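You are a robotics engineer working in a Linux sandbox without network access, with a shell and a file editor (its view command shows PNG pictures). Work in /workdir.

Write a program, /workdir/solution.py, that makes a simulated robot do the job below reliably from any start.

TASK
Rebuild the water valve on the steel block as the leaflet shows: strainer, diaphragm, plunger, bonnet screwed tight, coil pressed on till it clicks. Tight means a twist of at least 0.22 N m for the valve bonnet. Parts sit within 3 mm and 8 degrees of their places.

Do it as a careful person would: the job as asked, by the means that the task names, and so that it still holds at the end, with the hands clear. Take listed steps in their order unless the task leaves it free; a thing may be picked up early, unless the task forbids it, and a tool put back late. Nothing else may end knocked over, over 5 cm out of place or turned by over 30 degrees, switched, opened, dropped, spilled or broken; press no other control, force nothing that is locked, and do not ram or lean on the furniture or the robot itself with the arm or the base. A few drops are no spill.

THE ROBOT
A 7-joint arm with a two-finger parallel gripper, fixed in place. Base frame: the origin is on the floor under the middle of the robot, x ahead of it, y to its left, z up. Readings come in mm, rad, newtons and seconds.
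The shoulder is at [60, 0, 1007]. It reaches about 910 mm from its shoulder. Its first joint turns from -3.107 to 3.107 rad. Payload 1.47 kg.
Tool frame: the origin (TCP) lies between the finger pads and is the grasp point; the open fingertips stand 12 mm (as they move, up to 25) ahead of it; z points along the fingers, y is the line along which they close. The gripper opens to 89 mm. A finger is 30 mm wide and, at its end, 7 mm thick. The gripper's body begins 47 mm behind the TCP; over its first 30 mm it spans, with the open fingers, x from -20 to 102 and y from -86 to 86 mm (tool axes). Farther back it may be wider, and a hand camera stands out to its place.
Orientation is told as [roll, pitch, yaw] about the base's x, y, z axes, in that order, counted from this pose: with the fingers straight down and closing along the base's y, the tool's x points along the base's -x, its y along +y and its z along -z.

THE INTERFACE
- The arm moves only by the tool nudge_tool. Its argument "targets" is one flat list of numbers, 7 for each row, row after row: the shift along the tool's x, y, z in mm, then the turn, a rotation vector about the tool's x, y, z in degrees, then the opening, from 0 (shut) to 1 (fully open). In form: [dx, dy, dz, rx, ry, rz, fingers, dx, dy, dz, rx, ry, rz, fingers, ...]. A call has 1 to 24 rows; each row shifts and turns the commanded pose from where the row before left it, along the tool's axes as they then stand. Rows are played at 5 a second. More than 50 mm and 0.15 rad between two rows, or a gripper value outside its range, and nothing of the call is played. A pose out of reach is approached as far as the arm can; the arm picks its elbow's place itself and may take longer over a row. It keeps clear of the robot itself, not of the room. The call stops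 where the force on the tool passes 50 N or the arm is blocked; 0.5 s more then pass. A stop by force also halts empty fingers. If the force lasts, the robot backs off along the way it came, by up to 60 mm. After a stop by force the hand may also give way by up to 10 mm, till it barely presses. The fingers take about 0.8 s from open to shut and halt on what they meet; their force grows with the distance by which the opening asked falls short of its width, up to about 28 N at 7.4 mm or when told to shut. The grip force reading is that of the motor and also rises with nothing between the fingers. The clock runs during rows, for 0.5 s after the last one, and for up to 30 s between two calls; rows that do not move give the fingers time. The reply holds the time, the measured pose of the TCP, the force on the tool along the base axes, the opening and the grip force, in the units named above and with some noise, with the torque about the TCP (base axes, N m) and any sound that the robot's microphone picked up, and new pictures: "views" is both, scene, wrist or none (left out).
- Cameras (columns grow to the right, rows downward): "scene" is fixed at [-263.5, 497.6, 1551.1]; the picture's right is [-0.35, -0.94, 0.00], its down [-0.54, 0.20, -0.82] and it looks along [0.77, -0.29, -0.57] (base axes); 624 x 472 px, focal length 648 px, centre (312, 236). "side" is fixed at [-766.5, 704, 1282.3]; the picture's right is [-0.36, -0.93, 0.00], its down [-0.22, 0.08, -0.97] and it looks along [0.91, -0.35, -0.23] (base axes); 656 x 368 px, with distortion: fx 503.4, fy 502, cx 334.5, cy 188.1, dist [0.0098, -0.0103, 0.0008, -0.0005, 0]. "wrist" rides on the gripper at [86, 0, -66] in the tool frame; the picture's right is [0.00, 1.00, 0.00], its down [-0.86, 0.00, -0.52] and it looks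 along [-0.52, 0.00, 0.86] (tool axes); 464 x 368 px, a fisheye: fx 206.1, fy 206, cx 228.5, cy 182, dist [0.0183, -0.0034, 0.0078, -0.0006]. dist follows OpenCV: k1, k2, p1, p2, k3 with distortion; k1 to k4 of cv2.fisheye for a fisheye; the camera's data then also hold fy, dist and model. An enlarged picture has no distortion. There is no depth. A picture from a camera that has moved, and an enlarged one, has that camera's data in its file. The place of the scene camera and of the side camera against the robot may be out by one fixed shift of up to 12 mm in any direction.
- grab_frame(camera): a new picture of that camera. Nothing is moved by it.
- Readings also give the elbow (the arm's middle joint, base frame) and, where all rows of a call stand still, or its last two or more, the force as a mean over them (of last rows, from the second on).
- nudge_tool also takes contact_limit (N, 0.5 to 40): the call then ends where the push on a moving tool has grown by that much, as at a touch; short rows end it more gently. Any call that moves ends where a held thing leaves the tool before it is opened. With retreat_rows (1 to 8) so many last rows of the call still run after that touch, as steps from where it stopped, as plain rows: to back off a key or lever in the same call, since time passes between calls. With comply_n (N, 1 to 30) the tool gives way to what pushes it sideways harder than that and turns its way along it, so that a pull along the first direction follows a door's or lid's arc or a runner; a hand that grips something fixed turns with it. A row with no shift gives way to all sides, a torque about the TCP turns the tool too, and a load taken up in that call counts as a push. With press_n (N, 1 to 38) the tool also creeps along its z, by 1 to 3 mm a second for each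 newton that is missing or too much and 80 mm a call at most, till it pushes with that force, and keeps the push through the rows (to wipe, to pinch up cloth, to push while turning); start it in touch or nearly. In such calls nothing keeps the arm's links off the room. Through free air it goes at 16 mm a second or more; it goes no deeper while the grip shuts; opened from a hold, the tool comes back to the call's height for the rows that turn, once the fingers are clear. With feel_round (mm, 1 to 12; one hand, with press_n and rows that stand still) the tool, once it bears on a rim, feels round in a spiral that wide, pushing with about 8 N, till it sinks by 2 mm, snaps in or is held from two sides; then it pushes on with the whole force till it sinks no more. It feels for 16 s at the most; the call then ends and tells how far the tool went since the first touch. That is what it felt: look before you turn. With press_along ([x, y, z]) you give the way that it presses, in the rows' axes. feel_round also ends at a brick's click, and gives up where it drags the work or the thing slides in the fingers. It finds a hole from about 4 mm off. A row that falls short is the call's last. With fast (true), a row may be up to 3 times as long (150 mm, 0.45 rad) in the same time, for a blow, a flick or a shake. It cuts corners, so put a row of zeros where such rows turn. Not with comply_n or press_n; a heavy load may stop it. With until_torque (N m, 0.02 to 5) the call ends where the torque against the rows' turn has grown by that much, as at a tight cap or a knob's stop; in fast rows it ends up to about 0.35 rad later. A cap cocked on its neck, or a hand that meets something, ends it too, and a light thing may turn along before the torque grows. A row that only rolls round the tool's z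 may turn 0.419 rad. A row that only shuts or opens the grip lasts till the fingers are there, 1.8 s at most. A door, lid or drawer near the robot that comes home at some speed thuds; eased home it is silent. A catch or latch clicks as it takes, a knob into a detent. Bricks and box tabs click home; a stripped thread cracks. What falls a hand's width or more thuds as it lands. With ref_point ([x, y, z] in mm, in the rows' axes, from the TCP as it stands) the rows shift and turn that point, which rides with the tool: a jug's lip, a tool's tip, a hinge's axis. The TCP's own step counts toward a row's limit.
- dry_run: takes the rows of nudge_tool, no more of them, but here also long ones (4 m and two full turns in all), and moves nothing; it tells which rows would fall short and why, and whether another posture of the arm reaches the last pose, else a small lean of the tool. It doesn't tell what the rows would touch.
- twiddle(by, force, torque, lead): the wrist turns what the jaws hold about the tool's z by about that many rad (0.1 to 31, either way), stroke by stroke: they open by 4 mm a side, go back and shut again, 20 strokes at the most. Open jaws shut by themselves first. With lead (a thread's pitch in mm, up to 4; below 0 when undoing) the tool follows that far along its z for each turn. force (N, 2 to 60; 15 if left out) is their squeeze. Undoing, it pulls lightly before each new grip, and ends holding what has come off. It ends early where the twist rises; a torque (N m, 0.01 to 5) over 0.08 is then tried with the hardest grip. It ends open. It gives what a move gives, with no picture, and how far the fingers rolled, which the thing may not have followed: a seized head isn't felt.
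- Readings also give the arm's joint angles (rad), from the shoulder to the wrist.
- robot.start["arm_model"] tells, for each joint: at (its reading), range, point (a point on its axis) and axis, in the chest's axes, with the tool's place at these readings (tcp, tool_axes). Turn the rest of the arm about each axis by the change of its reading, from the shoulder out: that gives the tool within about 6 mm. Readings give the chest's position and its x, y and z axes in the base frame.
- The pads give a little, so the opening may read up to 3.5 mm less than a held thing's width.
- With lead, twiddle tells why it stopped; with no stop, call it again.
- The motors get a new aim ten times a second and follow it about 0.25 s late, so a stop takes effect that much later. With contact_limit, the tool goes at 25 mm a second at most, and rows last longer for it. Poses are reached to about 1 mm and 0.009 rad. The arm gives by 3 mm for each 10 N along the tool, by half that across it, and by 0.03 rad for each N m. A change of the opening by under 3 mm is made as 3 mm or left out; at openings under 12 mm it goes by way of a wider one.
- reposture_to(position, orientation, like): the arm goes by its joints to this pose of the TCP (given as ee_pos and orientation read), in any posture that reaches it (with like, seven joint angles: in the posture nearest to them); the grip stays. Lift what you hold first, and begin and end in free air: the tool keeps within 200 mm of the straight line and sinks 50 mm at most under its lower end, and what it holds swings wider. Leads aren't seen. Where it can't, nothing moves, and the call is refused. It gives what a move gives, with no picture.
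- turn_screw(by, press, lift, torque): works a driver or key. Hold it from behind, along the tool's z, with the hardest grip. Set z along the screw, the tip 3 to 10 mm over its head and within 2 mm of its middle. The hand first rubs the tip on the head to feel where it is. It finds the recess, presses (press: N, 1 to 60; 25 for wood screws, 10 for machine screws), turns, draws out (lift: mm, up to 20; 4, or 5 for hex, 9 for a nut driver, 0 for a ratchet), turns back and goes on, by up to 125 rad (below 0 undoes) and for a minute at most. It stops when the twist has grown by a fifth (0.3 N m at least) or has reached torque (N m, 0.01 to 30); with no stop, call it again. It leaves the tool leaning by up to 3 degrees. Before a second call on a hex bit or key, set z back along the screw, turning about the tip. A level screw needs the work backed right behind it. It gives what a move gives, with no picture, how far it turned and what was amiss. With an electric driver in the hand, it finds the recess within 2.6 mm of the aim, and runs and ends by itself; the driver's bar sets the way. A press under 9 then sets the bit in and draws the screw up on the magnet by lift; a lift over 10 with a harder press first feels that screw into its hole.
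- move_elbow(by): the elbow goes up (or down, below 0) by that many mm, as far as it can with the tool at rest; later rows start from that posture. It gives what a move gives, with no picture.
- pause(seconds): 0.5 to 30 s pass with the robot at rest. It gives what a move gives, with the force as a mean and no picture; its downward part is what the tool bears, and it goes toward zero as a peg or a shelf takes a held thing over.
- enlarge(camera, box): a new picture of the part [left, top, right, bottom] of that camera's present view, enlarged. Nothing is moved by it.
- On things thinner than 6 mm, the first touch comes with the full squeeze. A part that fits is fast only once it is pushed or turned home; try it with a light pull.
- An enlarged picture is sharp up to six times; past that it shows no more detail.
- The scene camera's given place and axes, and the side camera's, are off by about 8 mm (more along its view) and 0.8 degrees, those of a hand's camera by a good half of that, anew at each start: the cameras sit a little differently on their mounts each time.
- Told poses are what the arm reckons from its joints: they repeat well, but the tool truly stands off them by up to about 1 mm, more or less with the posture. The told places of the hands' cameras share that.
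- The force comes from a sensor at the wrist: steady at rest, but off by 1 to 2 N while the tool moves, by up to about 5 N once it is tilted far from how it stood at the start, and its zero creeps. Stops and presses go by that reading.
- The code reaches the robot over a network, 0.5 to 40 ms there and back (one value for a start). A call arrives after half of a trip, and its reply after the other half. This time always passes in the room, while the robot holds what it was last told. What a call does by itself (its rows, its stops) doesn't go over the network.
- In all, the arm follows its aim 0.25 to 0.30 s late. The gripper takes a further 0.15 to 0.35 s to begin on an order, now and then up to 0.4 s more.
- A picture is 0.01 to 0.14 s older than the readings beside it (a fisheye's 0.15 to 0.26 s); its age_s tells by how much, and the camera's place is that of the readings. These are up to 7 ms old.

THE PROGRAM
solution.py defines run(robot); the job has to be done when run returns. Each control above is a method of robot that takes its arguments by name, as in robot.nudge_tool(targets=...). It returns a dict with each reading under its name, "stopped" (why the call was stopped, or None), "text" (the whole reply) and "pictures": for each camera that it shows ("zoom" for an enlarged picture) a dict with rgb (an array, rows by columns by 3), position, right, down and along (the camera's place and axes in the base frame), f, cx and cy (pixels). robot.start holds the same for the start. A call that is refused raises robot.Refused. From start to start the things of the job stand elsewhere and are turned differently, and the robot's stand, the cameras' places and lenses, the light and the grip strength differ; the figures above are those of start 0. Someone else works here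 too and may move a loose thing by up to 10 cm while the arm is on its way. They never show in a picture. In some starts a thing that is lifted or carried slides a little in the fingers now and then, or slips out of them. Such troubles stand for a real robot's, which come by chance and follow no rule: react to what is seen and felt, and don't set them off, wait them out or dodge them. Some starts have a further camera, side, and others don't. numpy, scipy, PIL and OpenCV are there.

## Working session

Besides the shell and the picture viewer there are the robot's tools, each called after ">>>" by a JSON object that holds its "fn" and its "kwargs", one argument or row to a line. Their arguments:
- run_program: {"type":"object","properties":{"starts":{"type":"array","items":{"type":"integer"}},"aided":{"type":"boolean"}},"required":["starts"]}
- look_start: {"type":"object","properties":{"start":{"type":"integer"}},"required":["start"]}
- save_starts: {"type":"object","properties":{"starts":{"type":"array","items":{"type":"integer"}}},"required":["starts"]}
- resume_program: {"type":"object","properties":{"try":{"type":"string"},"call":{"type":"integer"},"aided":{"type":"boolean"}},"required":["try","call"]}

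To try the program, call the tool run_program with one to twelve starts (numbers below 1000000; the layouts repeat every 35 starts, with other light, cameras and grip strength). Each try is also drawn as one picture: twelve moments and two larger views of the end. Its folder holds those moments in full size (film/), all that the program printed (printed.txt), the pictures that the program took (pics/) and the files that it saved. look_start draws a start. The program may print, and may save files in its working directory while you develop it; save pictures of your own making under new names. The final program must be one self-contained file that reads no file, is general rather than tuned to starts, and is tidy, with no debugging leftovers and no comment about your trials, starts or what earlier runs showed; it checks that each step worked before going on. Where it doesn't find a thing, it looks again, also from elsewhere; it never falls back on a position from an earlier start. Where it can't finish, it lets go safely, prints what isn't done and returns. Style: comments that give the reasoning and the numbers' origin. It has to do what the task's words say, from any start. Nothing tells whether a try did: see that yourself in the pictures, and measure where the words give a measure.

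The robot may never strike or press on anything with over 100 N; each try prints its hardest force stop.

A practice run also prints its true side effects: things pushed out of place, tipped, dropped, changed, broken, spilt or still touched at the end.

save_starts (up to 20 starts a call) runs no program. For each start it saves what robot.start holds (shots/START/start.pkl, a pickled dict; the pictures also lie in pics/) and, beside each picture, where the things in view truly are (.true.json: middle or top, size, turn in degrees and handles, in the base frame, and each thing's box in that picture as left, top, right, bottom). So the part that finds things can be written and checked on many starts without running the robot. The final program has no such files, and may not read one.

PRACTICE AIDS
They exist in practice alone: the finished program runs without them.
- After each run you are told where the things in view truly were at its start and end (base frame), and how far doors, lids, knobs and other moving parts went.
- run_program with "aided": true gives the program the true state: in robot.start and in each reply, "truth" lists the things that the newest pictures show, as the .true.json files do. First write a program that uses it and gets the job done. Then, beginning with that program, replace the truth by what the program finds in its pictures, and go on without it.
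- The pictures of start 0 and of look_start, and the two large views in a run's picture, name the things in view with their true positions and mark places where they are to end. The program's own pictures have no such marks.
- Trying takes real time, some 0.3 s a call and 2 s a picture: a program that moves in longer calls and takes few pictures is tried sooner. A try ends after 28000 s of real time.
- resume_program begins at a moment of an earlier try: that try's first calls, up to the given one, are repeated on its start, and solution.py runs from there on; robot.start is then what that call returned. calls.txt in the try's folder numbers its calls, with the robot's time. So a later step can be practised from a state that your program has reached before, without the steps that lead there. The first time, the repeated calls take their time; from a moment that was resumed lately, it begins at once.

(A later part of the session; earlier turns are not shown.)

```bash
cd /workdir; ls; wc -l src/*; ls runs | tail -30; head -c 9000 runs/071_start356/dbg.txt
```

```text
build.sh
dev
pics
runs
shots
solution.py
src
start0
tab.py
v
   220 src/1_geometry.py
   157 src/2_models.py
   303 src/3_vision.py
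   198 src/4_arm.py
   311 src/5_bench.py
   335 src/6_finder.py
   363 src/7_hands.py
   310 src/8_job.py
  2197 total
065_start219
066_start241
067_start213
068_start241
069_start301
069_start303
069_start305
069_start308
069_start312
069_start316
069_start318
069_start324
069_start325
069_start327
069_start330
069_start346
070_start350
070_start352
070_start354
070_start355
070_start356
070_start357
070_start358
070_start361
070_start363
070_start364
070_start366
070_start367
071_start330
071_start356
  [3s pic 0 cpu 0.1] locate_board [497.71 125.84 746.94] y178.3 t0.0TRUE [493.0, 128.0, 757.0] y179.0 t0
  [22s pic 4 cpu 0.5] map_obstacles [698.05  13.21 742.43] y-175.5 t59.3 w442 clutter 0 TRUE [710.0, -85.0, 883.0] y-174.0 t0
  [33s pic 5 cpu 8.1] find_body [716.08 126.8  750.43] y166.2 t0.0TRUE [712.0, 124.0, 778.0] y167.0 t0
  [56s pic 11 cpu 1.4] calibrate [713.39 123.2  750.29] y165.2 t0.0 mend [ 0.69  0.4  -1.28] [ 0.47 -0.02  1.  ]
  [56s pic 11 cpu 0.5] map_obstacles [699.18   7.11 750.29] y-175.9 t59.2 w445 clutter 0 TRUE [710.0, -85.0, 883.0] y-174.0 t0
  [59s pic 13 cpu 0.6] measure coil 0.76 err [-0.24  1.38  0.42] y-56.1/-55.0 t0.2/0
  [59s pic 13 cpu 1.0] hunt coil err [-0.24  1.38  0.42] y-56.1/-55.0 t0.2/0
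  [59s pic 14 cpu 0.1] measure diaphragm 0.95 err [ 0.96 -0.59  0.29] y-2.3/-105.0 t0.4/0
  [59s pic 14 cpu 0.4] hunt diaphragm err [ 0.96 -0.59  0.29] y-2.3/-105.0 t0.4/0
  [59s pic 15 cpu 0.3] measure strainer 0.89 err [ 1.12 -1.23  0.66] y177.2/179.0 t0.8/0
  [59s pic 15 cpu 0.5] hunt strainer err [ 1.12 -1.23  0.66] y177.2/179.0 t0.8/0
  [59s pic 16 cpu 0.1] measure bonnet 0.32 err [-32.54  63.35   5.24] y3.6/57.0 t0.7/90
  [59s pic 17 cpu 0.1] measure bonnet 0.75 err [-0.32 -1.43  0.78] y130.9/57.0 t89.5/90
  [59s pic 17 cpu 8.4] hunt bonnet err [-0.32 -1.43  0.78] y130.9/57.0 t89.5/90
  [59s pic 18 cpu 0.1] measure plunger 0.82 err [1.41 1.72 0.32] y-0.0/179.0 t0.7/0
  [59s pic 18 cpu 0.6] hunt plunger err [1.41 1.72 0.32] y-0.0/179.0 t0.7/0
  [59s pic 18 cpu 10.9] survey strainer 
  [76s pic 19 cpu 0.3] measure strainer 0.83 err [1.33 0.4  0.72] y177.4/179.0 t0.7/0
  [76s pic 21 cpu 0.1] measure bonnet 0.71 err [0.1  0.35 0.81] y130.8/57.0 t89.6/90
  [84s pic 22 cpu 0.3] measure strainer 0.89 err [ 1.24 -1.48  0.53] y177.1/179.0 t0.6/0
    stance strainer 0.52 rise 0.2 lean 5.7 err [ 1.37 -0.21  0.76] y177.9/179.0 t5.8/0
fit the strainer: the strainer does not rest as it seemed to
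  [88s pic 22 cpu 0.0] recover 
  [90s pic 24 cpu 0.3] measure strainer 0.88 err [ 1.26 -1.21  0.94] y-2.6/179.0 t0.7/0
  [90s pic 24 cpu 0.5] survey strainer 
  [94s pic 25 cpu 0.3] measure strainer 0.81 err [1.97 0.97 1.01] y-2.5/179.0 t0.8/0
  [94s pic 27 cpu 0.1] measure bonnet 0.71 err [-0.13  0.51  0.87] y-26.7/57.0 t89.7/90
  [103s pic 28 cpu 0.3] measure strainer 0.92 err [ 0.99 -1.45  0.78] y-2.8/179.0 t0.9/0
    stance strainer 0.59 rise -2.7 lean 1.6 err [ 2.82 -1.49 -1.91] y-2.7/179.0 t0.9/0
fit the strainer: the strainer does not rest as it seemed to
  [107s pic 28 cpu 0.0] recover 
  [109s pic 29 cpu 0.2] survey strainer 
  [119s pic 30 cpu 0.3] measure strainer 0.77 err [ 1.15  0.42 -1.64] y177.6/179.0 t1.0/0
  [127s pic 32 cpu 0.3] measure strainer 0.84 err [ 2.36 -1.71 -1.54] y176.9/179.0 t0.7/0
    stance strainer 0.51 rise 2.5 lean 3.9 err [1.1  0.05 0.93] y-174.3/179.0 t3.9/0
fit the strainer: the strainer does not rest as it seemed to
  [131s pic 32 cpu 0.0] recover 
  [133s pic 34 cpu 0.3] measure strainer 0.91 err [ 1.14 -0.74  0.91] y-2.4/179.0 t0.8/0
  [133s pic 35 cpu 0.1] measure plunger 0.87 err [1.63 1.89 0.35] y-0.0/179.0 t0.6/0
  [133s pic 35 cpu 0.6] survey strainer 
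  [137s pic 36 cpu 0.3] measure strainer 0.83 err [1.17 0.36 0.95] y-2.4/179.0 t0.8/0
  [137s pic 38 cpu 0.1] measure bonnet 0.68 err [-0.08  0.56  1.09] y139.7/57.0 t89.5/90
  [146s pic 39 cpu 0.3] measure strainer 0.86 err [ 1.03 -1.58  0.7 ] y-2.9/179.0 t0.8/0
    stance strainer 0.58 rise -1.1 lean 1.3 err [ 1.72 -1.59 -0.36] y-2.9/179.0 t0.7/0
MOVED [151] bonnet [532.0, 112.0, 781.0] -> [489.0, 140.0, 781.0] t90 tcp [561.9, 157.5, 818.2]
  [151s pic 39 cpu 0.9] take strainer w4.0 tilt 0 q7 -2.68
  [151s pic 39 cpu 1.1] fetch strainer 
  [151s pic 40 cpu 0.2] see_in_hand [0.27, 0.27, 0.38] w4.0 in_hand [-7.24 -0.5  55.71] sl29.2 seat [190.12   4.43 -29.81] err [  6.59  -1.89 -15.9 ] y-2.9/177.0 t29.1/0 TH[ 5.94  1.11 28.21]
  [160s pic 41 cpu 0.2] see_in_hand [0.38, 0.59, 0.6] w4.0 in_hand [-6.75 -0.3  56.03] sl29.1 seat [-0.09 -0.29 20.84] err [  4.12  -1.23 -14.57] y164.7/-15.0 t0.3/29 TH[ 3.09 -0.46 29.59]
  [160s pic 42 cpu 0.0] track_body 0.60 [714.68 125.12 750.29] y165.3 t0.0
  [166s pic 42 cpu 0.7] insert strainer tilt 29 q7 0.55
  [169s pic 43 cpu 0.0] track_body 0.69 [713.56 124.09 750.29] y165.2 t0.0
  [171s pic 45 cpu 0.0] track_body 0.58 [713.77 124.28 750.29] y165.0 t0.0
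  [171s pic 46 cpu 5.8] seated strainer False [0.32, 0.47, 0.39, 0.5, 0.28, 0.71, 0.96, 0.95, 0.96, 0.96, 0.96, 0.58, 0.96, 0.51, 0.47, 0.32, 0.39, 0.44, 0.49, 0.83, 0.86, 0.76, 0.86, 0.79, 0.64, 0.28] [-4.04 -0.1  10.75] y4.1 t40.7 err [ 1.89 -0.32  0.12] y169.2/-9.0 t40.7/40
fit the strainer: the strainer does not sit right
  [181s pic 46 cpu 0.0] recover 
  [184s pic 47 cpu 0.0] track_body 0.77 [714.13 123.62 750.29] y165.2 t0.0
  [186s pic 49 cpu 0.1] track_body 0.57 [713.99 124.02 750.29] y165.1 t0.0
  [186s pic 50 cpu 6.3] seated strainer False [0.33, 0.5, 0.44, 0.37, 0.47, 0.48, 0.52, 0.51, 0.89, 0.89, 0.9, 0.89, 0.75, 0.9, 0.3, 0.33, 0.39, 0.58, 0.69, 0.84, 0.84, 0.64, 0.57, 0.68, 0.75, 0.46, 0.47] [-3.49 -0.09  9.88] y4.0 t40.2 err [ 1.65 -0.5  -0.67] y169.1/-9.0 t40.2/40
  [204s pic 51 cpu 0.5] measure strainer 0.82 err [ 0.18 -1.3   1.63] y169.7/-9.0 t39.7/40
  [209s pic 51 cpu 0.8] take strainer w4.0 tilt 0 q7 -2.65
  [209s pic 52 cpu 0.2] see_in_hand [0.36, 0.31, 0.47] w4.0 in_hand [-2.23 -0.36 51.97] sl27.8 seat [ 3.31  1.28 16.84] err [-3.96  0.27 -6.1 ] y169.2/-15.0 t27.7/40 TH[ 0.09  0.3  34.1 ]
      [215] nudge_tool stopped: stopped in row 5: the force on the tool changed by as much as was aske F=[0.4, 0.1, 0.4] T=[-0.05, 0.02, 0.0]
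fit the strainer: the hand met something on its way down
  [232s pic 53 cpu 1.3] put_down tilt 28
  [232s pic 53 cpu 1.5] recover 
  [235s pic 55 cpu 0.3] measure strainer 0.87 err [ 0.11 -1.91  0.65] y178.5/0.0 t0.9/0
  [235s pic 56 cpu 0.1] measure plunger 0.89 err [1.07 1.54 0.37] y-0.0/179.0 t0.7/0
  [235s pic 57 cpu 0.2] measure bonnet 0.10 err [ 34.6  -23.37   1.53] y-52.7/147.0 t90.7/90
  [235s pic 58 cpu 0.2] measure bonnet 0.58 err [-0.18 -0.37  1.46] y143.7/147.0 t89.9/90
  [235s pic 59 cpu 0.2] measure bonnet 0.30 err [  24.43 -183.5    -5.13] y46.1/147.0 t86.1/90
  [235s pic 60 cpu 0.2] measure bonnet 0.24 err [163.66 -38.28   1.42] y151.6/147.0 t111.8/90
  [235s pic 61 cpu 0.2] measure bonnet 0.19 err [ 151.67 -152.66  -14.13] y158.3/147.0 t115.2/90
  [235s pic 62 cpu 20.6] hunt bonnet err [-0.18 -0.37  1.46] y143.7/147.0 t89.9/90
  [235s pic 62 cpu 21.4] survey strainer 
  [263s pic 63 cpu 0.3] measure strainer 0.87 err [ 0.53 -0.58  0.77] y-2.1/0.0 t0.5/0
  [263s pic 65 cpu 0.1] measure plunger 0.82 err [2.25 2.82 0.35] y-0.0/179.0 t0.5/0
  [263s pic 66 cpu 0.1] measure bonnet 0.79 err [0.69 1.31 1.  ] y141.7/147.0 t89.7/90
  [263s pic 67 cpu 0.7] measure coil 0.85 err [-0.36  2.73 -0.27] y-56.7/-55.0 t0.2/0
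  [272s pic 68 cpu 0.3] measure strainer 0.89 err [0.52 0.74 0.64] y-1.8/0.0 t0.6/0
    stance strainer 0.58 rise -0.5 lean 2.4 err [0.2  0.26 0.15] y-1.3/0.0 t2.5/0
  [278s pic 68 cpu 2.0] take strainer w4.0 tilt 0 q7 0.44
  [278s pic 68 cpu 2.2] fetch strainer 
  [278s pic 69 cpu 0.3] see_in_hand [0.77, 0.77, 0.43] w4.0 in_hand [ 5.54 -1.25 40.49] sl-0.4 seat [188.62  -1.26 -15.74] err [ 0.44  1.02 -0.16] y-2.0/-2.0 t1.0/0 TH[ 5.05 -0.43 27.03]
      [280] nudge_tool stopped: stopped in row 3: the held thing left the tool; the commanded pose is  F=[0.2, -0.2, -0.4] T=[0.04, 0.0, -0.01]
fit the strainer: the move was stopped (stopped in row 3: the held thing left the tool; the commanded pose is now the measured one)
  [287s pic 69 cpu 0.0] recover 
  [288s pic 71 cpu 0.7] measure coil 0.81 err [ 0.97  5.29 -0.34] y-55.3/-55.0 t0.1/0
  [288s pic 72 cpu 0.3] measure strainer 0.86 err [2.37 1.41 0.55] y-4.5/-2.0 t1.3/0
  [288s pic 72 cpu 0.5] hunt strainer err [2.37 1.41 0.55] y-4.5/-2.0 t1.3/0
  [288s pic 72 cpu 1.3] survey strainer 
  [300s pic 73 cpu 0.3] measure strainer 0.85 err [1.16 0.06 0.76] y176.0/-2.0 t0.5/0
  [300s pic 75 cpu 0.3] measure strainer 0.85 err [1.17 0.05 0.73] y-3.9/-2.0 t0.6/0
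  [300s pic 76 cpu 0.1] measure diaphragm 0.91 err [0.83 1.76 0.44] y-2.3/-105.0 t0.1/0
  [308s pic 77 cpu 0.3] measure strainer 0.92 err [ 1.26 -2.28  0.43] y176.2/-2.0 t0.5/0
    stance strainer 0.56 rise 0.6 lean 0.9 err [ 0.89 -2.21  0.98] y176.3/-2.0 t0.6/0
  [313s pic 77 cpu 1.3] take strainer w4.0 tilt 0 q7 -2.64
  [313s pic 77 cpu 1.6] fetch strainer 
fit the strainer: the strainer is not as it was in the fingers
      [323] nudge_tool stopped: stopped in row 17: the force on the tool changed by as much as was ask F=[0.3, 0.0, 0.3] T=[0.01, 0.03, 0.0]
  [326s pic 79 cpu 1.2] put_down tilt 1
  [326s pic 79 cpu 1.4] recover 
  [329s pic 81 cpu 0.3] measure strainer 0.86 err [ 0.78 -1.72  0.63] y178.7/0.0 t0.6/0
  [329s pic 82 cpu 0.1] measure plunger 0.83 err [1.46 1.72 0.36] y-0.0/179.0 t0.8/0
  [329s pic 83 cpu 0.8] measure coil 0.74 err [-0.57  1.49 -0.04] y-55.9/-55.0 t0.2/
```

```bash
cd /workdir; cat src/1_*.py src/2_*.py src/3_*.py
```

```text
"""Rebuilds the water valve: strainer, diaphragm, plunger, bonnet and coil.

Every thing is a small model made of tubes and boxes. It is found by searching
pictures for the model's edges and measured by fitting those edges. The same
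models keep the hand and the arm clear of everything that is not being handled.

Lengths are in mm, angles in rad, forces in N. A pose is a 4 x 4 matrix, in the
base frame unless its name says otherwise.
"""
from contextlib import suppress
from functools import partial
from itertools import chain, product

import cv2
import numpy as np
from numpy.linalg import inv, norm
from scipy.spatial import cKDTree
from scipy.spatial.transform import Rotation

DEG = np.pi / 180
UP = np.array([0.0, 0.0, 1.0])
FINGERS_DOWN = np.diag([-1.0, 1.0, -1.0])  # the tool's axes at orientation zero


class GiveUp(Exception):
    """The job cannot be finished; the message says why."""


class Upset(Exception):
    """A step went wrong in a way that a fresh look and another go may mend."""


# ---------------------------------------------------------------- poses

def turn(x=0.0, y=0.0, z=0.0):
    """The pose that turns by the rotation vector (x, y, z)."""
    pose = np.eye(4)
    pose[:3, :3] = cv2.Rodrigues(np.array([x, y, z], float))[0]
    return pose


def shift(x=0.0, y=0.0, z=0.0):
    pose = np.eye(4)
    pose[:3, 3] = x, y, z
    return pose


def pose_of(position, axes=np.eye(3)):
    pose = shift(*position)
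    pose[:3, :3] = axes
    return pose


def nudged(six):
    """The pose made of a shift (first three) and a rotation vector (last three)."""
    return shift(*six[:3]) @ turn(*six[3:])


def rotvec(pose):
    return Rotation.from_matrix(pose[:3, :3]).as_rotvec()


def carry(pose, points):
    return points @ pose[:3, :3].T + pose[:3, 3]


def unit(vectors):
    return vectors / np.maximum(norm(vectors, axis=-1, keepdims=True), 1e-9)


def midway(values):
    return (values.min() + values.max()) / 2


def wrap(angle, period=2 * np.pi):
    return (angle + period / 2) % period - period / 2


def heading(vector):
    return np.arctan2(vector[1], vector[0])


def tilt_of(pose):
    """How far the pose's z axis stands from upright."""
    return np.arccos(np.clip(pose[2, 2], -1, 1))


def circle(count):
    return np.arange(count) * 2 * np.pi / count


def grid(reach, step):
    """Level offsets on a square grid that covers +-reach."""
    ticks = np.arange(-reach + step / 2, reach, step)
    return np.array([(x, y, 0.0) for x in ticks for y in ticks])


# ---------------------------------------------------------------- solids

SKIN = 0.25  # a line of sight that grazes a solid by less than this still passes


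def slab_span(start, way, low, high):
    """The stretch of start + t * way that lies between low and high."""
    way = np.where(np.abs(way) < 1e-9, 1e-9, way)
    a, b = (low - start) / way, (high - start) / way
    return np.minimum(a, b), np.maximum(a, b)


class Box:
    def __init__(self, xs, ys, zs):
        self.low, self.high = np.sort(np.array([xs, ys, zs], float), axis=1).T

    def hides(self, points, ways):
        first, last = slab_span(points, ways, self.low + SKIN, self.high - SKIN)
        return np.maximum(first.max(1), 0) < np.minimum(last.min(1), 1)

    def distance(self, points):
        out = np.maximum(self.low - points, points - self.high)
        return norm(np.maximum(out, 0), axis=-1) + np.minimum(out.max(-1), 0)

    def surface(self, step):
        ticks = [np.linspace(a, b, int((b - a) / step) + 2) for a, b in zip(self.low, self.high)]
        points = np.stack(np.meshgrid(*ticks), -1).reshape(-1, 3)
        return points[self.distance(points) > -1e-6]


class Tube:
    """An upright cylinder about (x, 0), hollow if it has a bore."""

    def __init__(self, radius, zs, bore=0.0, x=0.0):
        self.radius, self.zs, self.bore, self.axis = radius, zs, bore, np.array([x, 0.0])

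    def span_within(self, radius, points, ways):
        off, ways = points[:, :2] - self.axis, ways[:, :2]
        square = (ways ** 2).sum(1) + 1e-9
        nearest = -(off * ways).sum(1) / square
        half = np.sqrt(np.maximum(nearest ** 2 - ((off ** 2).sum(1) - radius ** 2) / square, 0))
        return nearest - half, nearest + half

    def hides(self, points, ways):
        first, last = slab_span(points[:, 2], ways[:, 2], self.zs[0] + SKIN, self.zs[1] - SKIN)
        enters, leaves = self.span_within(self.radius - SKIN, points, ways)
        first, last = np.maximum(np.maximum(first, enters), 0), np.minimum(np.minimum(last, leaves), 1)
        if not self.bore:
            return first < last
        enters, leaves = self.span_within(self.bore + SKIN, points, ways)
        return (first < last) & ((first < enters) | (last > leaves))

    def distance(self, points):
        aside = norm(points[..., :2] - self.axis, axis=-1) - self.radius
        along = np.maximum(self.zs[0] - points[..., 2], points[..., 2] - self.zs[1])
        return np.hypot(np.maximum(aside, 0), np.maximum(along, 0)) + np.minimum(np.maximum(aside, along), 0)

    def surface(self, step):
        heights = np.linspace(*self.zs, int((self.zs[1] - self.zs[0]) / step) + 2)
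        return np.vstack([ring(self.radius, z, self.axis[0], step)[:, :3] for z in heights])


# An edge is a table of samples: three columns for a point, three for the edge's direction there.

def ring(radius, z, x=0.0, step=2.0):
    angles = circle(max(16, int(2 * np.pi * radius / step)))
    cos, sin = np.cos(angles), np.sin(angles)
    return np.c_[x + radius * cos, radius * sin, z + 0 * cos, -sin, cos, 0 * cos]


def line(a, b, step=2.0):
    a, b = np.array(a, float), np.array(b, float)
    count = max(2, int(norm(b - a) / step))
    along = (np.arange(count) + 1.0) / (count + 1)  # corners are left out: they have no direction
    return np.c_[a + along[:, None] * (b - a), np.tile(unit(b - a), (count, 1))]


def rectangle(xs, ys, z, step=2.0):
    corners = [(xs[0], ys[0], z), (xs[1], ys[0], z), (xs[1], ys[1], z), (xs[0], ys[1], z)]
    return np.vstack([line(corners[i - 1], corners[i], step) for i in range(4)])


def box_edges(xs, ys, zs):
    posts = [line((x, y, zs[0]), (x, y, zs[1])) for x in xs for y in ys]
    return np.vstack(posts + [rectangle(xs, ys, z) for z in zs])


class Thing:
    """Solids and their visible edges, in the thing's own frame, and where it is (None: not known)."""

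    def __init__(self, name, solids, edges=(), walls=(), pose=None):
        self.name, self.solids, self.walls, self.pose = name, solids, walls, pose
        self.edges = np.vstack([np.zeros((0, 6)), *edges])
        self.squeeze = 1.0  # a soft thing is narrower along its y while it is held
        self.riders = []  # things that sit on it, and so hide the same edges wherever it may have gone

    def hides(self, points, eye, pose=None):
        back = inv(self.pose if pose is None else pose)
        points = carry(back, points)
        ways = carry(back, eye) - points
        return np.any([solid.hides(points, ways) for solid in self.solids], axis=0)

    def distance(self, points):
        points = carry(inv(self.pose), points)
        return np.min([solid.distance(points) for solid in self.solids], axis=0)

    def outline(self, pose, eye, others=()):
        """The edge samples that show from eye, with the two sides of each round wall."""
        own_eye = carry(inv(pose), eye)
        edges = [self.edges]
        for radius, low, high in self.walls:
            spread = np.arccos(min(1.0, radius / max(norm(own_eye[:2]), 1e-6)))
            for angle in heading(own_eye) + spread, heading(own_eye) - spread:
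                x, y = radius * np.cos(angle), radius * np.sin(angle)
                edges.append(line((x, y, low), (x, y, high)))
        edges = np.vstack(edges)
        edges = edges[~self.hides(carry(pose, edges[:, :3]), eye, pose)] * np.tile([1, self.squeeze, 1], 2)
        for other in {*others, *self.riders}:
            along = pose @ inv(self.pose) @ other.pose if other in self.riders else None
            edges = edges[~other.hides(carry(pose, edges[:, :3]), eye, along)]
        return edges


# ---------------------------------------------------------------- the things
# Sizes are the parts' own, measured in close pictures to about 0.2 mm.

INLET_X, CHAMBER_X = -42.0, 20.0
BOARD_SIZE, BOARD_FLOOR, BOARD_RIM = (200.0, 140.0), 8.0, 14.0


def valve_body():
    """Origin under the middle of the steel block, x towards the outlet, the label at -y."""
    solids = [Box((-85, 85), (-55, 55), (0, 13)), Box((-56, 56), (-28, 28), (13, 15.7)),
              Box((INLET_X, CHAMBER_X), (-10, 10), (15, 36)), Box((CHAMBER_X, 66), (-6, 6), (24, 36)),
              Tube(18, (15, 44), x=CHAMBER_X), Tube(18, (44, 53), 14.3, CHAMBER_X),
              Tube(13, (15, 42), x=INLET_X), Tube(13, (42, 55), 9.5, INLET_X)]
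    edges = [rectangle((-85, 85), (-55, 55), 12.8, 6), rectangle((-42, 42), (-48, -34), 14.2, 4),
             rectangle((-55.9, 55.9), (-27.9, 27.9), 15.7, 5),
             ring(18, 53.2, CHAMBER_X), ring(14.3, 52.7, CHAMBER_X), ring(3.9, 44, CHAMBER_X),
             ring(13, 56, INLET_X), ring(9.5, 54.75, INLET_X), ring(5.9, 42.1, INLET_X)]
    return Thing("valve body", solids, edges)


def parts_board():
    """A tray with a ring-shaped socket on its floor. The ring's edges tell which way round it lies."""
    xs, ys = [(-side / 2, side / 2) for side in BOARD_SIZE]
    rims = [Box((x, x - 4 * np.sign(x)), ys, (0, BOARD_RIM)) for x in xs]
    rims += [Box(xs, (y, y - 4 * np.sign(y)), (0, BOARD_RIM)) for y in ys]
    socket = Box((51.5, 69.5), (-42.5, -24.5), (0, 15))
    edges = [ring(radius, 15, step=1.5) + (60.5, -33.5, 0, 0, 0, 0) for radius in (6, 9)]
    return Thing("board", [Box(xs, ys, (0, BOARD_FLOOR)), *rims, socket], edges)


class Part(Thing):
    """A valve part. Its origin is the middle of its base and z is its axis.

    seat     its origin in the body's frame when it has been put in
    mouth    the height in that frame at which its base can first meet the valve
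    rim      the lowest height in that frame at which its base can be caught on a rim
    grip     from above: (width held, fingertips' height over the base, place on the pads along tool x)
    waists   from the side: (width held, from, to along the axis)
    tips     the angles from upright, in degrees, at which it can also come to rest
    rights   the lean, in degrees, from which it safely rocks upright: at least 10 short of its tipping point
    colour   the name of its colour, and paint lines on the faces that have it
    key      the edges that show its turn about z, and repeat the turn after which it looks the same
    soft     whether it flattens in the grip (to a little over half its width) and springs back
    alike    whether its two ends look nearly alike, although only one way up is right
    """

    def __init__(self, name, solids, edges, walls, seat, mouth, rim, grip, waists, tips, rights,
                 colour=None, paint=(), key=(), repeat=0.0, soft=False, alike=False):
        super().__init__(name, solids, [*edges, *key], walls)
        self.seat, self.mouth, self.rim, self.grip, self.waists = shift(*seat), mouth, rim, grip, waists
        self.tips, self.rights, self.colour, self.soft, self.alike = tips, rights * DEG, colour, soft, alike
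        self.paint, self.key, self.repeat = Thing("paint", solids, paint), Thing("key", solids, key), repeat
        self.skin = np.vstack([solid.surface(4.0) for solid in solids])
        self.height = self.skin[:, 2].max()
        self.size = norm(self.skin - self.height / 2 * UP, axis=1).max()
        self.mirages = []  # places where it seemed to be, but a closer look said no

    def middle(self, pose=None):
        return carry(self.pose if pose is None else pose, self.height / 2 * UP)

    def doubt_at(self, pose):
        """What is taken off a find's share for each time that the part was wrongly seen there."""
        return 0.1 * sum(norm(self.middle(pose) - place) < 10 for place in self.mirages)

    def ways_up(self, pose):
        """The pose, and the same turned end for end if the part could be mistaken for that."""
        return [pose] + [pose @ shift(z=self.height) @ turn(y=np.pi)] * self.alike

    def spins(self, degrees):
        return [turn(z=spin) for spin in np.arange(0, self.repeat or 1e-3, degrees * DEG)]

    def resting(self, pose):
        """The pose moved so that the part's middle is over the origin and it touches the ground there."""
        return shift(*-self.middle(pose)[:2], -carry(pose, self.skin)[:, 2].min()) @ pose

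    def stances(self, tip):
        """The ways to rest on level ground with the axis tipped by so many degrees."""
        lying = 0 < tip < 180
        poses = [self.resting(turn(z=yaw) @ turn(y=tip * DEG) @ spin)
                 for yaw in circle(24 if lying else 1) for spin in self.spins(45 if lying else 20)]
        lowest = min(self.middle(pose)[2] for pose in poses)
        return [pose for pose in poses if self.middle(pose)[2] < lowest + 1]  # it does not balance on its key


def valve_parts():
    """In the leaflet's order. Tab along the body, terminal away from the label: both are yaw 0."""
    tab = (-7.4, 7.4), (-1.95, 1.95), (12.9, 26.4)
    terminal = (-8.9, 8.9), (13, 21.9), (8.1, 23.8)
    pins = [Box((x - 0.4, x + 0.4), (21.9, 28), (13.5, 18.4)) for x in (-5, 5)]
    pin_edges = [line((x, *a), (x, *b), 2.5) for x in (-5.4, -4.6, 4.6, 5.4)
                 for a, b in (((22, 13.5), (28, 13.5)), ((28, 13.5), (28, 18.4)), ((28, 18.4), (22, 18.4)))]
    tab_lines = [line((-6, y, z), (6, y, z), 1) for y, z in ((0, 26.4), *product((-1.95, 1.95), (17, 23)))]
    strainer = Part(
        "strainer", [Tube(9.1, (0, 12.9)), Box(*tab)],
        [ring(9.1, z) for z in (1.15, 2.8, 10.7, 12.9)], [(9.1, 1, 12.9)],
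        seat=(INLET_X, 0, 42), mouth=56, rim=51, grip=(3.9, 16.5, 5), waists=[(18.2, 1, 12.9)],
        tips=(90, 116), rights=35, colour="blue", paint=tab_lines, key=[box_edges(*tab)], repeat=np.pi)
    diaphragm = Part(
        "diaphragm", [Tube(14, (0, 3.2)), Tube(8, (3, 12.5)), Tube(8, (12.5, 19.5), 5.6)],
        [ring(14, 3), ring(8, 4.1), ring(8, 20.1), ring(5.55, 18.9)], [(8, 4.1, 20)],
        seat=(CHAMBER_X, 0, 44), mouth=54, rim=51, grip=(16, 12.5, 4), waists=[(16, 4, 20), (28, 0, 3.2)],
        tips=(110, 180), rights=48, colour="black", paint=[ring(11, 0), ring(11, 3.2)], soft=True)
    plunger = Part(
        "plunger", [Tube(5, (1.2, 26.8)), Tube(3.8, (0, 28))],
        [ring(5, z, step=1.5) for z in (1.2, 13.2, 14.8, 26.8)] + [ring(3.8, z) for z in (0, 28)], [(5, 1.2, 26.8)],
        seat=(CHAMBER_X, 0, 57), mouth=64, rim=63, grip=(10, 13, 5), waists=[(10, 1, 26.8)],
        tips=(90,), rights=10)
    bonnet = Part(
        "bonnet", [Tube(22.7, (0, 19), 19), Tube(22.7, (12, 19)), Tube(13, (19, 23)), Tube(7.5, (23, 54.5)),
                   Tube(5.9, (54, 56))],
        [ring(23, 0.3), ring(23, 19.1), ring(13, 23.1), ring(13, 20.1), ring(7.5, 23.1), ring(7.5, 54.5),
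< truncated lines 332-405 >
...self.told @ self.mend

    @property
    def eye(self):
        return self.camera[:3, 3]

    def bend(self, angle):
        return 1 + np.polyval(np.r_[self.fisheye[::-1], 0], angle ** 2)

    def project(self, points, camera=None):
        seen = carry(inv(self.camera if camera is None else camera), points)
        if self.fisheye is None:
            return seen[..., :2] / np.maximum(seen[..., 2:], 1.0) * self.focal + self.centre
        aside = norm(seen[..., :2], axis=-1, keepdims=True) + 1e-9
        angle = np.arctan2(aside, seen[..., 2:])
        return seen[..., :2] / aside * angle * self.bend(angle) * self.focal + self.centre

    def rays(self, pixels):
        flat = (np.asarray(pixels, float) - self.centre) / self.focal
        aside = norm(flat, axis=-1, keepdims=True) + 1e-9
        angle = np.arctan(aside) if self.fisheye is None else aside / self.bend(aside / self.bend(aside))
        return np.concatenate([flat / aside * np.sin(angle), np.cos(angle)], -1) @ self.camera[:3, :3].T

    def on_level(self, pixels, height):
        rays = self.rays(pixels)
        return self.eye + rays * (height - self.eye[2]) / np.minimum(rays[..., 2:], -0.05)

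    def inside(self, pixels, margin=3):
        return ((pixels >= margin) & (pixels < self.size - 1 - margin)).all(-1)

    def read(self, image, pixels):
        """The values of an image of this picture's size at the pixels."""
        u, v = np.clip(pixels, 0, self.size - 1).astype(int).T
        return image[v, u]

    def scale(self, point):
        """Pixels to the mm around a point."""
        pixels = self.project(np.array([point, point + self.camera[:3, 0]]))
        return norm(pixels[1] - pixels[0])

    def traced(self, thing, pose, others=()):
        """A thing's visible edge points (own frame), their pixels, and the edges' normals there."""
        edges = thing.outline(pose, self.eye, [*others, *self.fingers])
        pixels = self.project(carry(pose, edges[:, :3]))
        along = unit(self.project(carry(pose, edges[:, :3] + 0.1 * edges[:, 3:])) - pixels)
        return edges[:, :3], pixels, along[:, ::-1] * (1, -1)

    def slope(self, pixels, ways):
        """The colour's steepness at rows of pixels, each row along its own way."""
        pixels = pixels.astype(np.float32)
        gx, gy = [cv2.remap(s, pixels, None, cv2.INTER_CUBIC) for s in self.slopes]
        return norm(gx * ways[:, None, :1] + gy * ways[:, None, 1:], axis=2)

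    def edge_maps(self, slack):
        """For each of EDGE_BINS directions: how well an edge of it shows within slack pixels, 0 to 1.

        Part of the mean over all directions is taken off, or clutter would match everything.
        """
        strength = np.minimum(self.steepness / (8 * self.grain), 1) * (self.steepness > 2.5 * self.grain)
        kernel = cv2.getStructuringElement(cv2.MORPH_ELLIPSE, (2 * int(slack) + 1,) * 2)
        maps = []
        for angle in circle(EDGE_BINS) / 2:
            share = norm(self.slopes[0] * np.cos(angle) + self.slopes[1] * np.sin(angle), axis=2)
            share /= self.steepness + 1e-6
            maps.append(cv2.dilate((strength * share ** 8).astype(np.float32), kernel))
        maps = np.array([cv2.GaussianBlur(m, (0, 0), 0.3 + slack / 3) for m in maps])
        return maps - 0.5 * maps.mean(0)

    def colour(self, name):
        """Where the picture has this colour, once its bright greys (the table) are made white."""
        rgb = cv2.GaussianBlur(self.rgb.astype(np.float32), (0, 0), 0.7) + 4
        light = rgb.mean(2)
        greys = (np.ptp(rgb, axis=2) < 0.3 * light) & (light > 30)
        bright = greys & (light >= np.percentile(light[greys], 70)) if greys.any() else light > 0
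        r, g, b = np.moveaxis(rgb / np.median(rgb[bright], axis=0), 2, 0)
        return {"wood": (b < 0.68 * r) & (g > 0.5 * r) & (g < 0.88 * r) & (b < 0.9 * g) & (r > 0.2),
                "red": (g < 0.48 * r) & (b < 0.52 * r) & (r > 0.2),
                "blue": (r < 0.55 * b) & (g < 0.85 * b) & (b > 0.25),
                "black": np.maximum(np.maximum(r, g), b) < 0.33}[name]


def search(view, thing, stances, cells, reach, step, others=(), plane=np.eye(3)):
    """Tries a thing at every grid point within reach of each cell, in each stance.

    The grid is level, or spanned by the first two rows of plane. Returns (score, pose) for the
    best try of each cell, the best first. What shows of the thing is worked out once a cell,
    as it hardly changes within one.
    """
    if not len(cells):
        return []
    maps = view.edge_maps(max(1.0, 0.6 * step * view.scale(np.mean(cells, axis=0))))
    offsets, found = grid(reach, step) @ plane, []
    for cell in cells:
        tries = []
        for stance in stances:
            pose = shift(*cell) @ stance
            points, _, normals = view.traced(thing, pose, others)
            if len(points) < 20:
                continue
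            some = np.linspace(0, len(points) - 1, min(len(points), 90)).astype(int)
            bins = np.round(np.arctan2(normals[some, 1], normals[some, 0]) * EDGE_BINS / np.pi).astype(int)
            pixels = view.project(carry(pose, points[some]) + offsets[:, None])
            u, v = np.moveaxis(np.clip(np.round(pixels), 0, view.size - 1).astype(int), 2, 0)
            scores = (maps[bins % EDGE_BINS, v, u] * view.inside(pixels)).mean(1)
            tries.append((scores.max(), shift(*offsets[scores.argmax()]) @ pose))
        found += sorted(tries, key=lambda entry: -entry[0])[:1]
    return sorted(found, key=lambda entry: -entry[0])


class Match:
    """The picture's edges that lie nearest to a thing's, within reach pixels."""

    def __init__(self, view, thing, pose, reach, others=()):
        points, pixels, normals = view.traced(thing, pose, others)
        shown = view.inside(pixels)
        self.view, self.points, self.pixels, self.normals = view, points[shown], pixels[shown], normals[shown]
        self.sought = self.normals
        if not shown.any():
            return
        steps = np.arange(-np.ceil(reach) - 0.5, np.ceil(reach) + 0.6, 0.5)
        probes = self.pixels[:, None] + self.normals[:, None] * steps[:, None]
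        across, along = view.slope(probes, self.normals), view.slope(probes, self.normals[:, ::-1] * (1, -1))
        here = across[:, 1:-1]
        peaks = (here > across[:, :-2]) & (here >= across[:, 2:])
        peaks &= (here > 2.5 * view.grain) & (here > 1.8 * along[:, 1:-1])
        worth = peaks * np.sqrt(here) * np.exp(-(steps[1:-1] / reach) ** 2)
        rows, best = np.arange(len(worth)), worth.argmax(1) + 1
        before, top, after = (across[rows, best + k] for k in (-1, 0, 1))
        offsets = steps[best] + 0.25 * (before - after) / np.minimum(before - 2 * top + after, -1e-6)
        hit = worth.max(1) > 0
        self.pixels = (self.pixels + self.normals * offsets[:, None])[hit]
        self.points, self.normals = self.points[hit], self.normals[hit]

    def misses(self, pose, camera_change=np.eye(4)):
        pixels = self.view.project(carry(pose, self.points), self.view.camera @ camera_change)
        return ((pixels - self.pixels) * self.normals).sum(1)


def evidence(view, thing, pose, others, miss):
    """The count of edge samples found within 0.4 mm, less `miss` for each one that is not.

    Unlike a share, this does not favour a pose that hides its telling edges and so misses nothing.
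    """
    match = Match(view, thing, pose, max(1.5, 0.4 * view.scale(pose[:3, 3])), others)
    return len(match.points) - miss * (len(match.sought) - len(match.points))


def adjust(misses, doubt, start, noise):
    """Robust least squares for a few unknowns, each expected within its doubt of zero."""
    values = np.array(start, float)
    for _ in range(4):
        now = misses(values)
        slopes = np.array([misses(values + 1e-3 * d) - now for d in np.diag(doubt)]).T * 1e3
        # Neighbouring edge samples err together, so four of them count as one.
        weights = 0.25 / (noise ** 2 + now ** 2)
        normal = slopes.T @ (slopes * weights[:, None]) + np.eye(len(values))
        values -= doubt * np.linalg.solve(normal, slopes.T @ (weights * now) + values / doubt)
    return values


def fit(views, thing, guess, doubt, reach, others=(), about=None):
    """Fits a thing's edges, which lie within reach mm of the guess.

    doubt tells how far the guess may be out along and round the axes of the frame `about`
    (the thing's own if left out). Returns the pose and the share of its edges that show there.
    """
    about = guess if about is None else about
    doubt, inner = np.maximum(doubt, 1e-4), inv(about) @ guess
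    scales = [view.scale(guess[:3, 3]) for view in views]

    def posed(six):
        return about @ nudged(six) @ inner

    six, fine = np.zeros(6), 0.3 if len(views) == 1 else 0.5  # the arm's error differs from view to view
    for mm in *np.geomspace(reach, fine + 0.05, 5), fine + 0.05:
        reaches = [max(1.5, mm * scale) for scale in scales]
        matches = [Match(view, thing, posed(six), px, others) for view, px in zip(views, reaches)]
        if sum(len(match.points) for match in matches) < 12:
            return guess, 0.0
        six = adjust(lambda v: np.concatenate([m.misses(posed(v)) for m in matches]), doubt, six,
                     max(0.5, np.mean(reaches) / 3))
    # The share is that of the direction in which it is lowest: one long straight edge proves nothing.
    found = np.vstack([m.normals[np.abs(m.misses(posed(six))) < max(0.8, fine * scale)]
                       for m, scale in zip(matches, scales)])
    sought = np.vstack([match.sought for match in matches])
    shares = np.linalg.eigvals(np.linalg.solve(sought.T @ sought + 2 * np.eye(2), found.T @ found))
    return posed(six), shares.real.min()


def crossing(eyes, points):
    """The point nearest to the lines of sight from each eye through its point."""
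    across = [np.eye(3) - np.outer(way, way) for way in unit(np.subtract(points, eyes))]
    return np.linalg.solve(sum(across), sum(a @ eye for a, eye in zip(across, eyes)))


def find_board(view, height=None):
    """The board's pose from its wooden outline, or None. Its known size tells its height if that is not given."""
    wood = cv2.morphologyEx(view.colour("wood").astype(np.uint8), cv2.MORPH_OPEN, np.ones((2, 2)))
    wood = cv2.morphologyEx(wood, cv2.MORPH_CLOSE, np.ones((3, 3)))
    best, least = None, 0.15
    for contour in cv2.findContours(wood, cv2.RETR_EXTERNAL, cv2.CHAIN_APPROX_NONE)[0]:
        pixels = contour[:, 0].astype(float)
        if cv2.contourArea(contour) < 600 or not view.inside(pixels, 1).all():
            continue
        level = view.eye[2] - 500 if height is None else height + BOARD_RIM - 3
        outline = view.on_level(pixels, level)[:, :2].astype(np.float32)
        middle, sides, angle = cv2.minAreaRect(outline)
        ratios = np.sort(sides)[::-1] / BOARD_SIZE
        top = np.r_[middle, level]
        if height is None:
            top, ratios = view.eye + (top - view.eye) / ratios.mean(), ratios / ratios.mean()
        # A wrong shape, ragged corners and a hollow outline all count against a patch.
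        area = sides[0] * sides[1]
        fault = np.abs(ratios - 1).max() + 0.6 * (1 - cv2.contourArea(cv2.convexHull(outline)) / area)
        fault += 0.2 * (1 - cv2.contourArea(outline) / area)
        if fault < least:
            yaw = (angle + 90 * (sides[0] < sides[1])) * DEG
            best, least = shift(*top - (BOARD_RIM - 3) * UP) @ turn(z=yaw), fault
    return best


def patches(view, pixels):
    """The 9 x 9 grey values round each of the rows of pixels, scaled so that a dot product tells likeness."""
    spots = pixels.astype(np.float32)[:, :, None] + grid(4.5, 1)[:, :2].astype(np.float32)
    grey = cv2.remap(view.rgb.mean(2, dtype=np.float32), spots.reshape(len(spots), -1, 2), None, cv2.INTER_LINEAR)
    grey = grey.reshape(spots.shape[:3])
    return unit(grey - grey.mean(2, keepdims=True))


def stereo_points(first, second):
    """Corners of the first view, each placed along its ray where the second view clearly shows it too."""
    corners = cv2.goodFeaturesToTrack(cv2.cvtColor(first.rgb, cv2.COLOR_RGB2GRAY), 1200, 0.01, 3)
    nearness, points = np.linspace(1 / 2000, 1 / 80, 170), [np.zeros((0, 3))]  # steps of half a pixel
    for here in np.array_split(corners, len(corners) // 100 + 1) if corners is not None else []:
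        tries = first.eye + first.rays(here) / nearness[:, None]
        likeness = (patches(first, here) * patches(second, second.project(tries))).sum(2)
        rows, best = np.arange(len(here)), likeness[:, 1:-1].argmax(1) + 1
        before, top, after = (likeness[rows, best + k] for k in (-1, 0, 1))
        rival = np.where(np.abs(np.arange(len(nearness)) - best[:, None]) > 4, likeness, 0).max(1)
        best = best + 0.5 * np.clip((before - after) / np.minimum(before - 2 * top + after, -1e-6), -1, 1)
        depth = 1 / np.interp(best, np.arange(len(nearness)), nearness)
        clear = (top > 0.88) & (1 - rival > 2.5 * (1 - top))
        points.append((first.eye + first.rays(here[:, 0]) * depth[:, None])[clear])
    points = np.vstack(points)
    return points[~np.any([f.hides(points, view.eye) for view in (first, second) for f in view.fingers], axis=0)]


def leaning_sheet(points, table, eye):
    """The leaflet as a thick slab behind the plane that most of the raised corners share, or None."""
    random, best = np.random.default_rng(0), np.zeros(len(points), bool)
    high = points[:, 2] > table + 75  # lower ones may belong to the valve or its parts
    for _ in range(300 * (high.sum() >= 12)):
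        a, b, c = random.choice(points[high], 3, replace=False)
        normal = unit(np.cross(b - a, c - a))
        near = np.abs((points - a) @ normal) < 5
        # Its stand leans it at about 60 degrees.
        if 0.3 < abs(normal[2]) < 0.7 and near.sum() + near[high].sum() > best.sum() + best[high].sum():
            best = near
    if best.sum() < 25 or best[high].sum() < 12:
        return None
    middle = points[best].mean(0)
    normal = np.linalg.svd(points[best] - middle, full_matrices=False)[2][2]
    normal *= np.sign(normal[2])
    level = unit(np.cross(UP, normal))
    slope = np.cross(normal, level)
    pose = pose_of(middle - slope * (middle[2] - table) / slope[2], np.c_[level, slope, normal])
    along = carry(inv(pose), points[best])[:, 0]
    along = along[np.abs(along - np.median(along)) < 400]
    # It is an A3 sheet whose print ends within 20 mm of its edges. An end close to the camera was
    # seen whole; at a far end the rest of the 420 mm may be hidden. 130 mm behind it take in its stand.
    ends = np.array([along.min(), along.max()])
    seen = np.abs(ends - carry(inv(pose), eye)[0]) < 150
    ends += np.where(seen & ~seen[::-1], 20, max(20, 400 - np.ptp(ends))) * (-1, 1)
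    return Thing("leaflet", [Box(ends, (0, 310), (-130, 3))], pose=pose)
```

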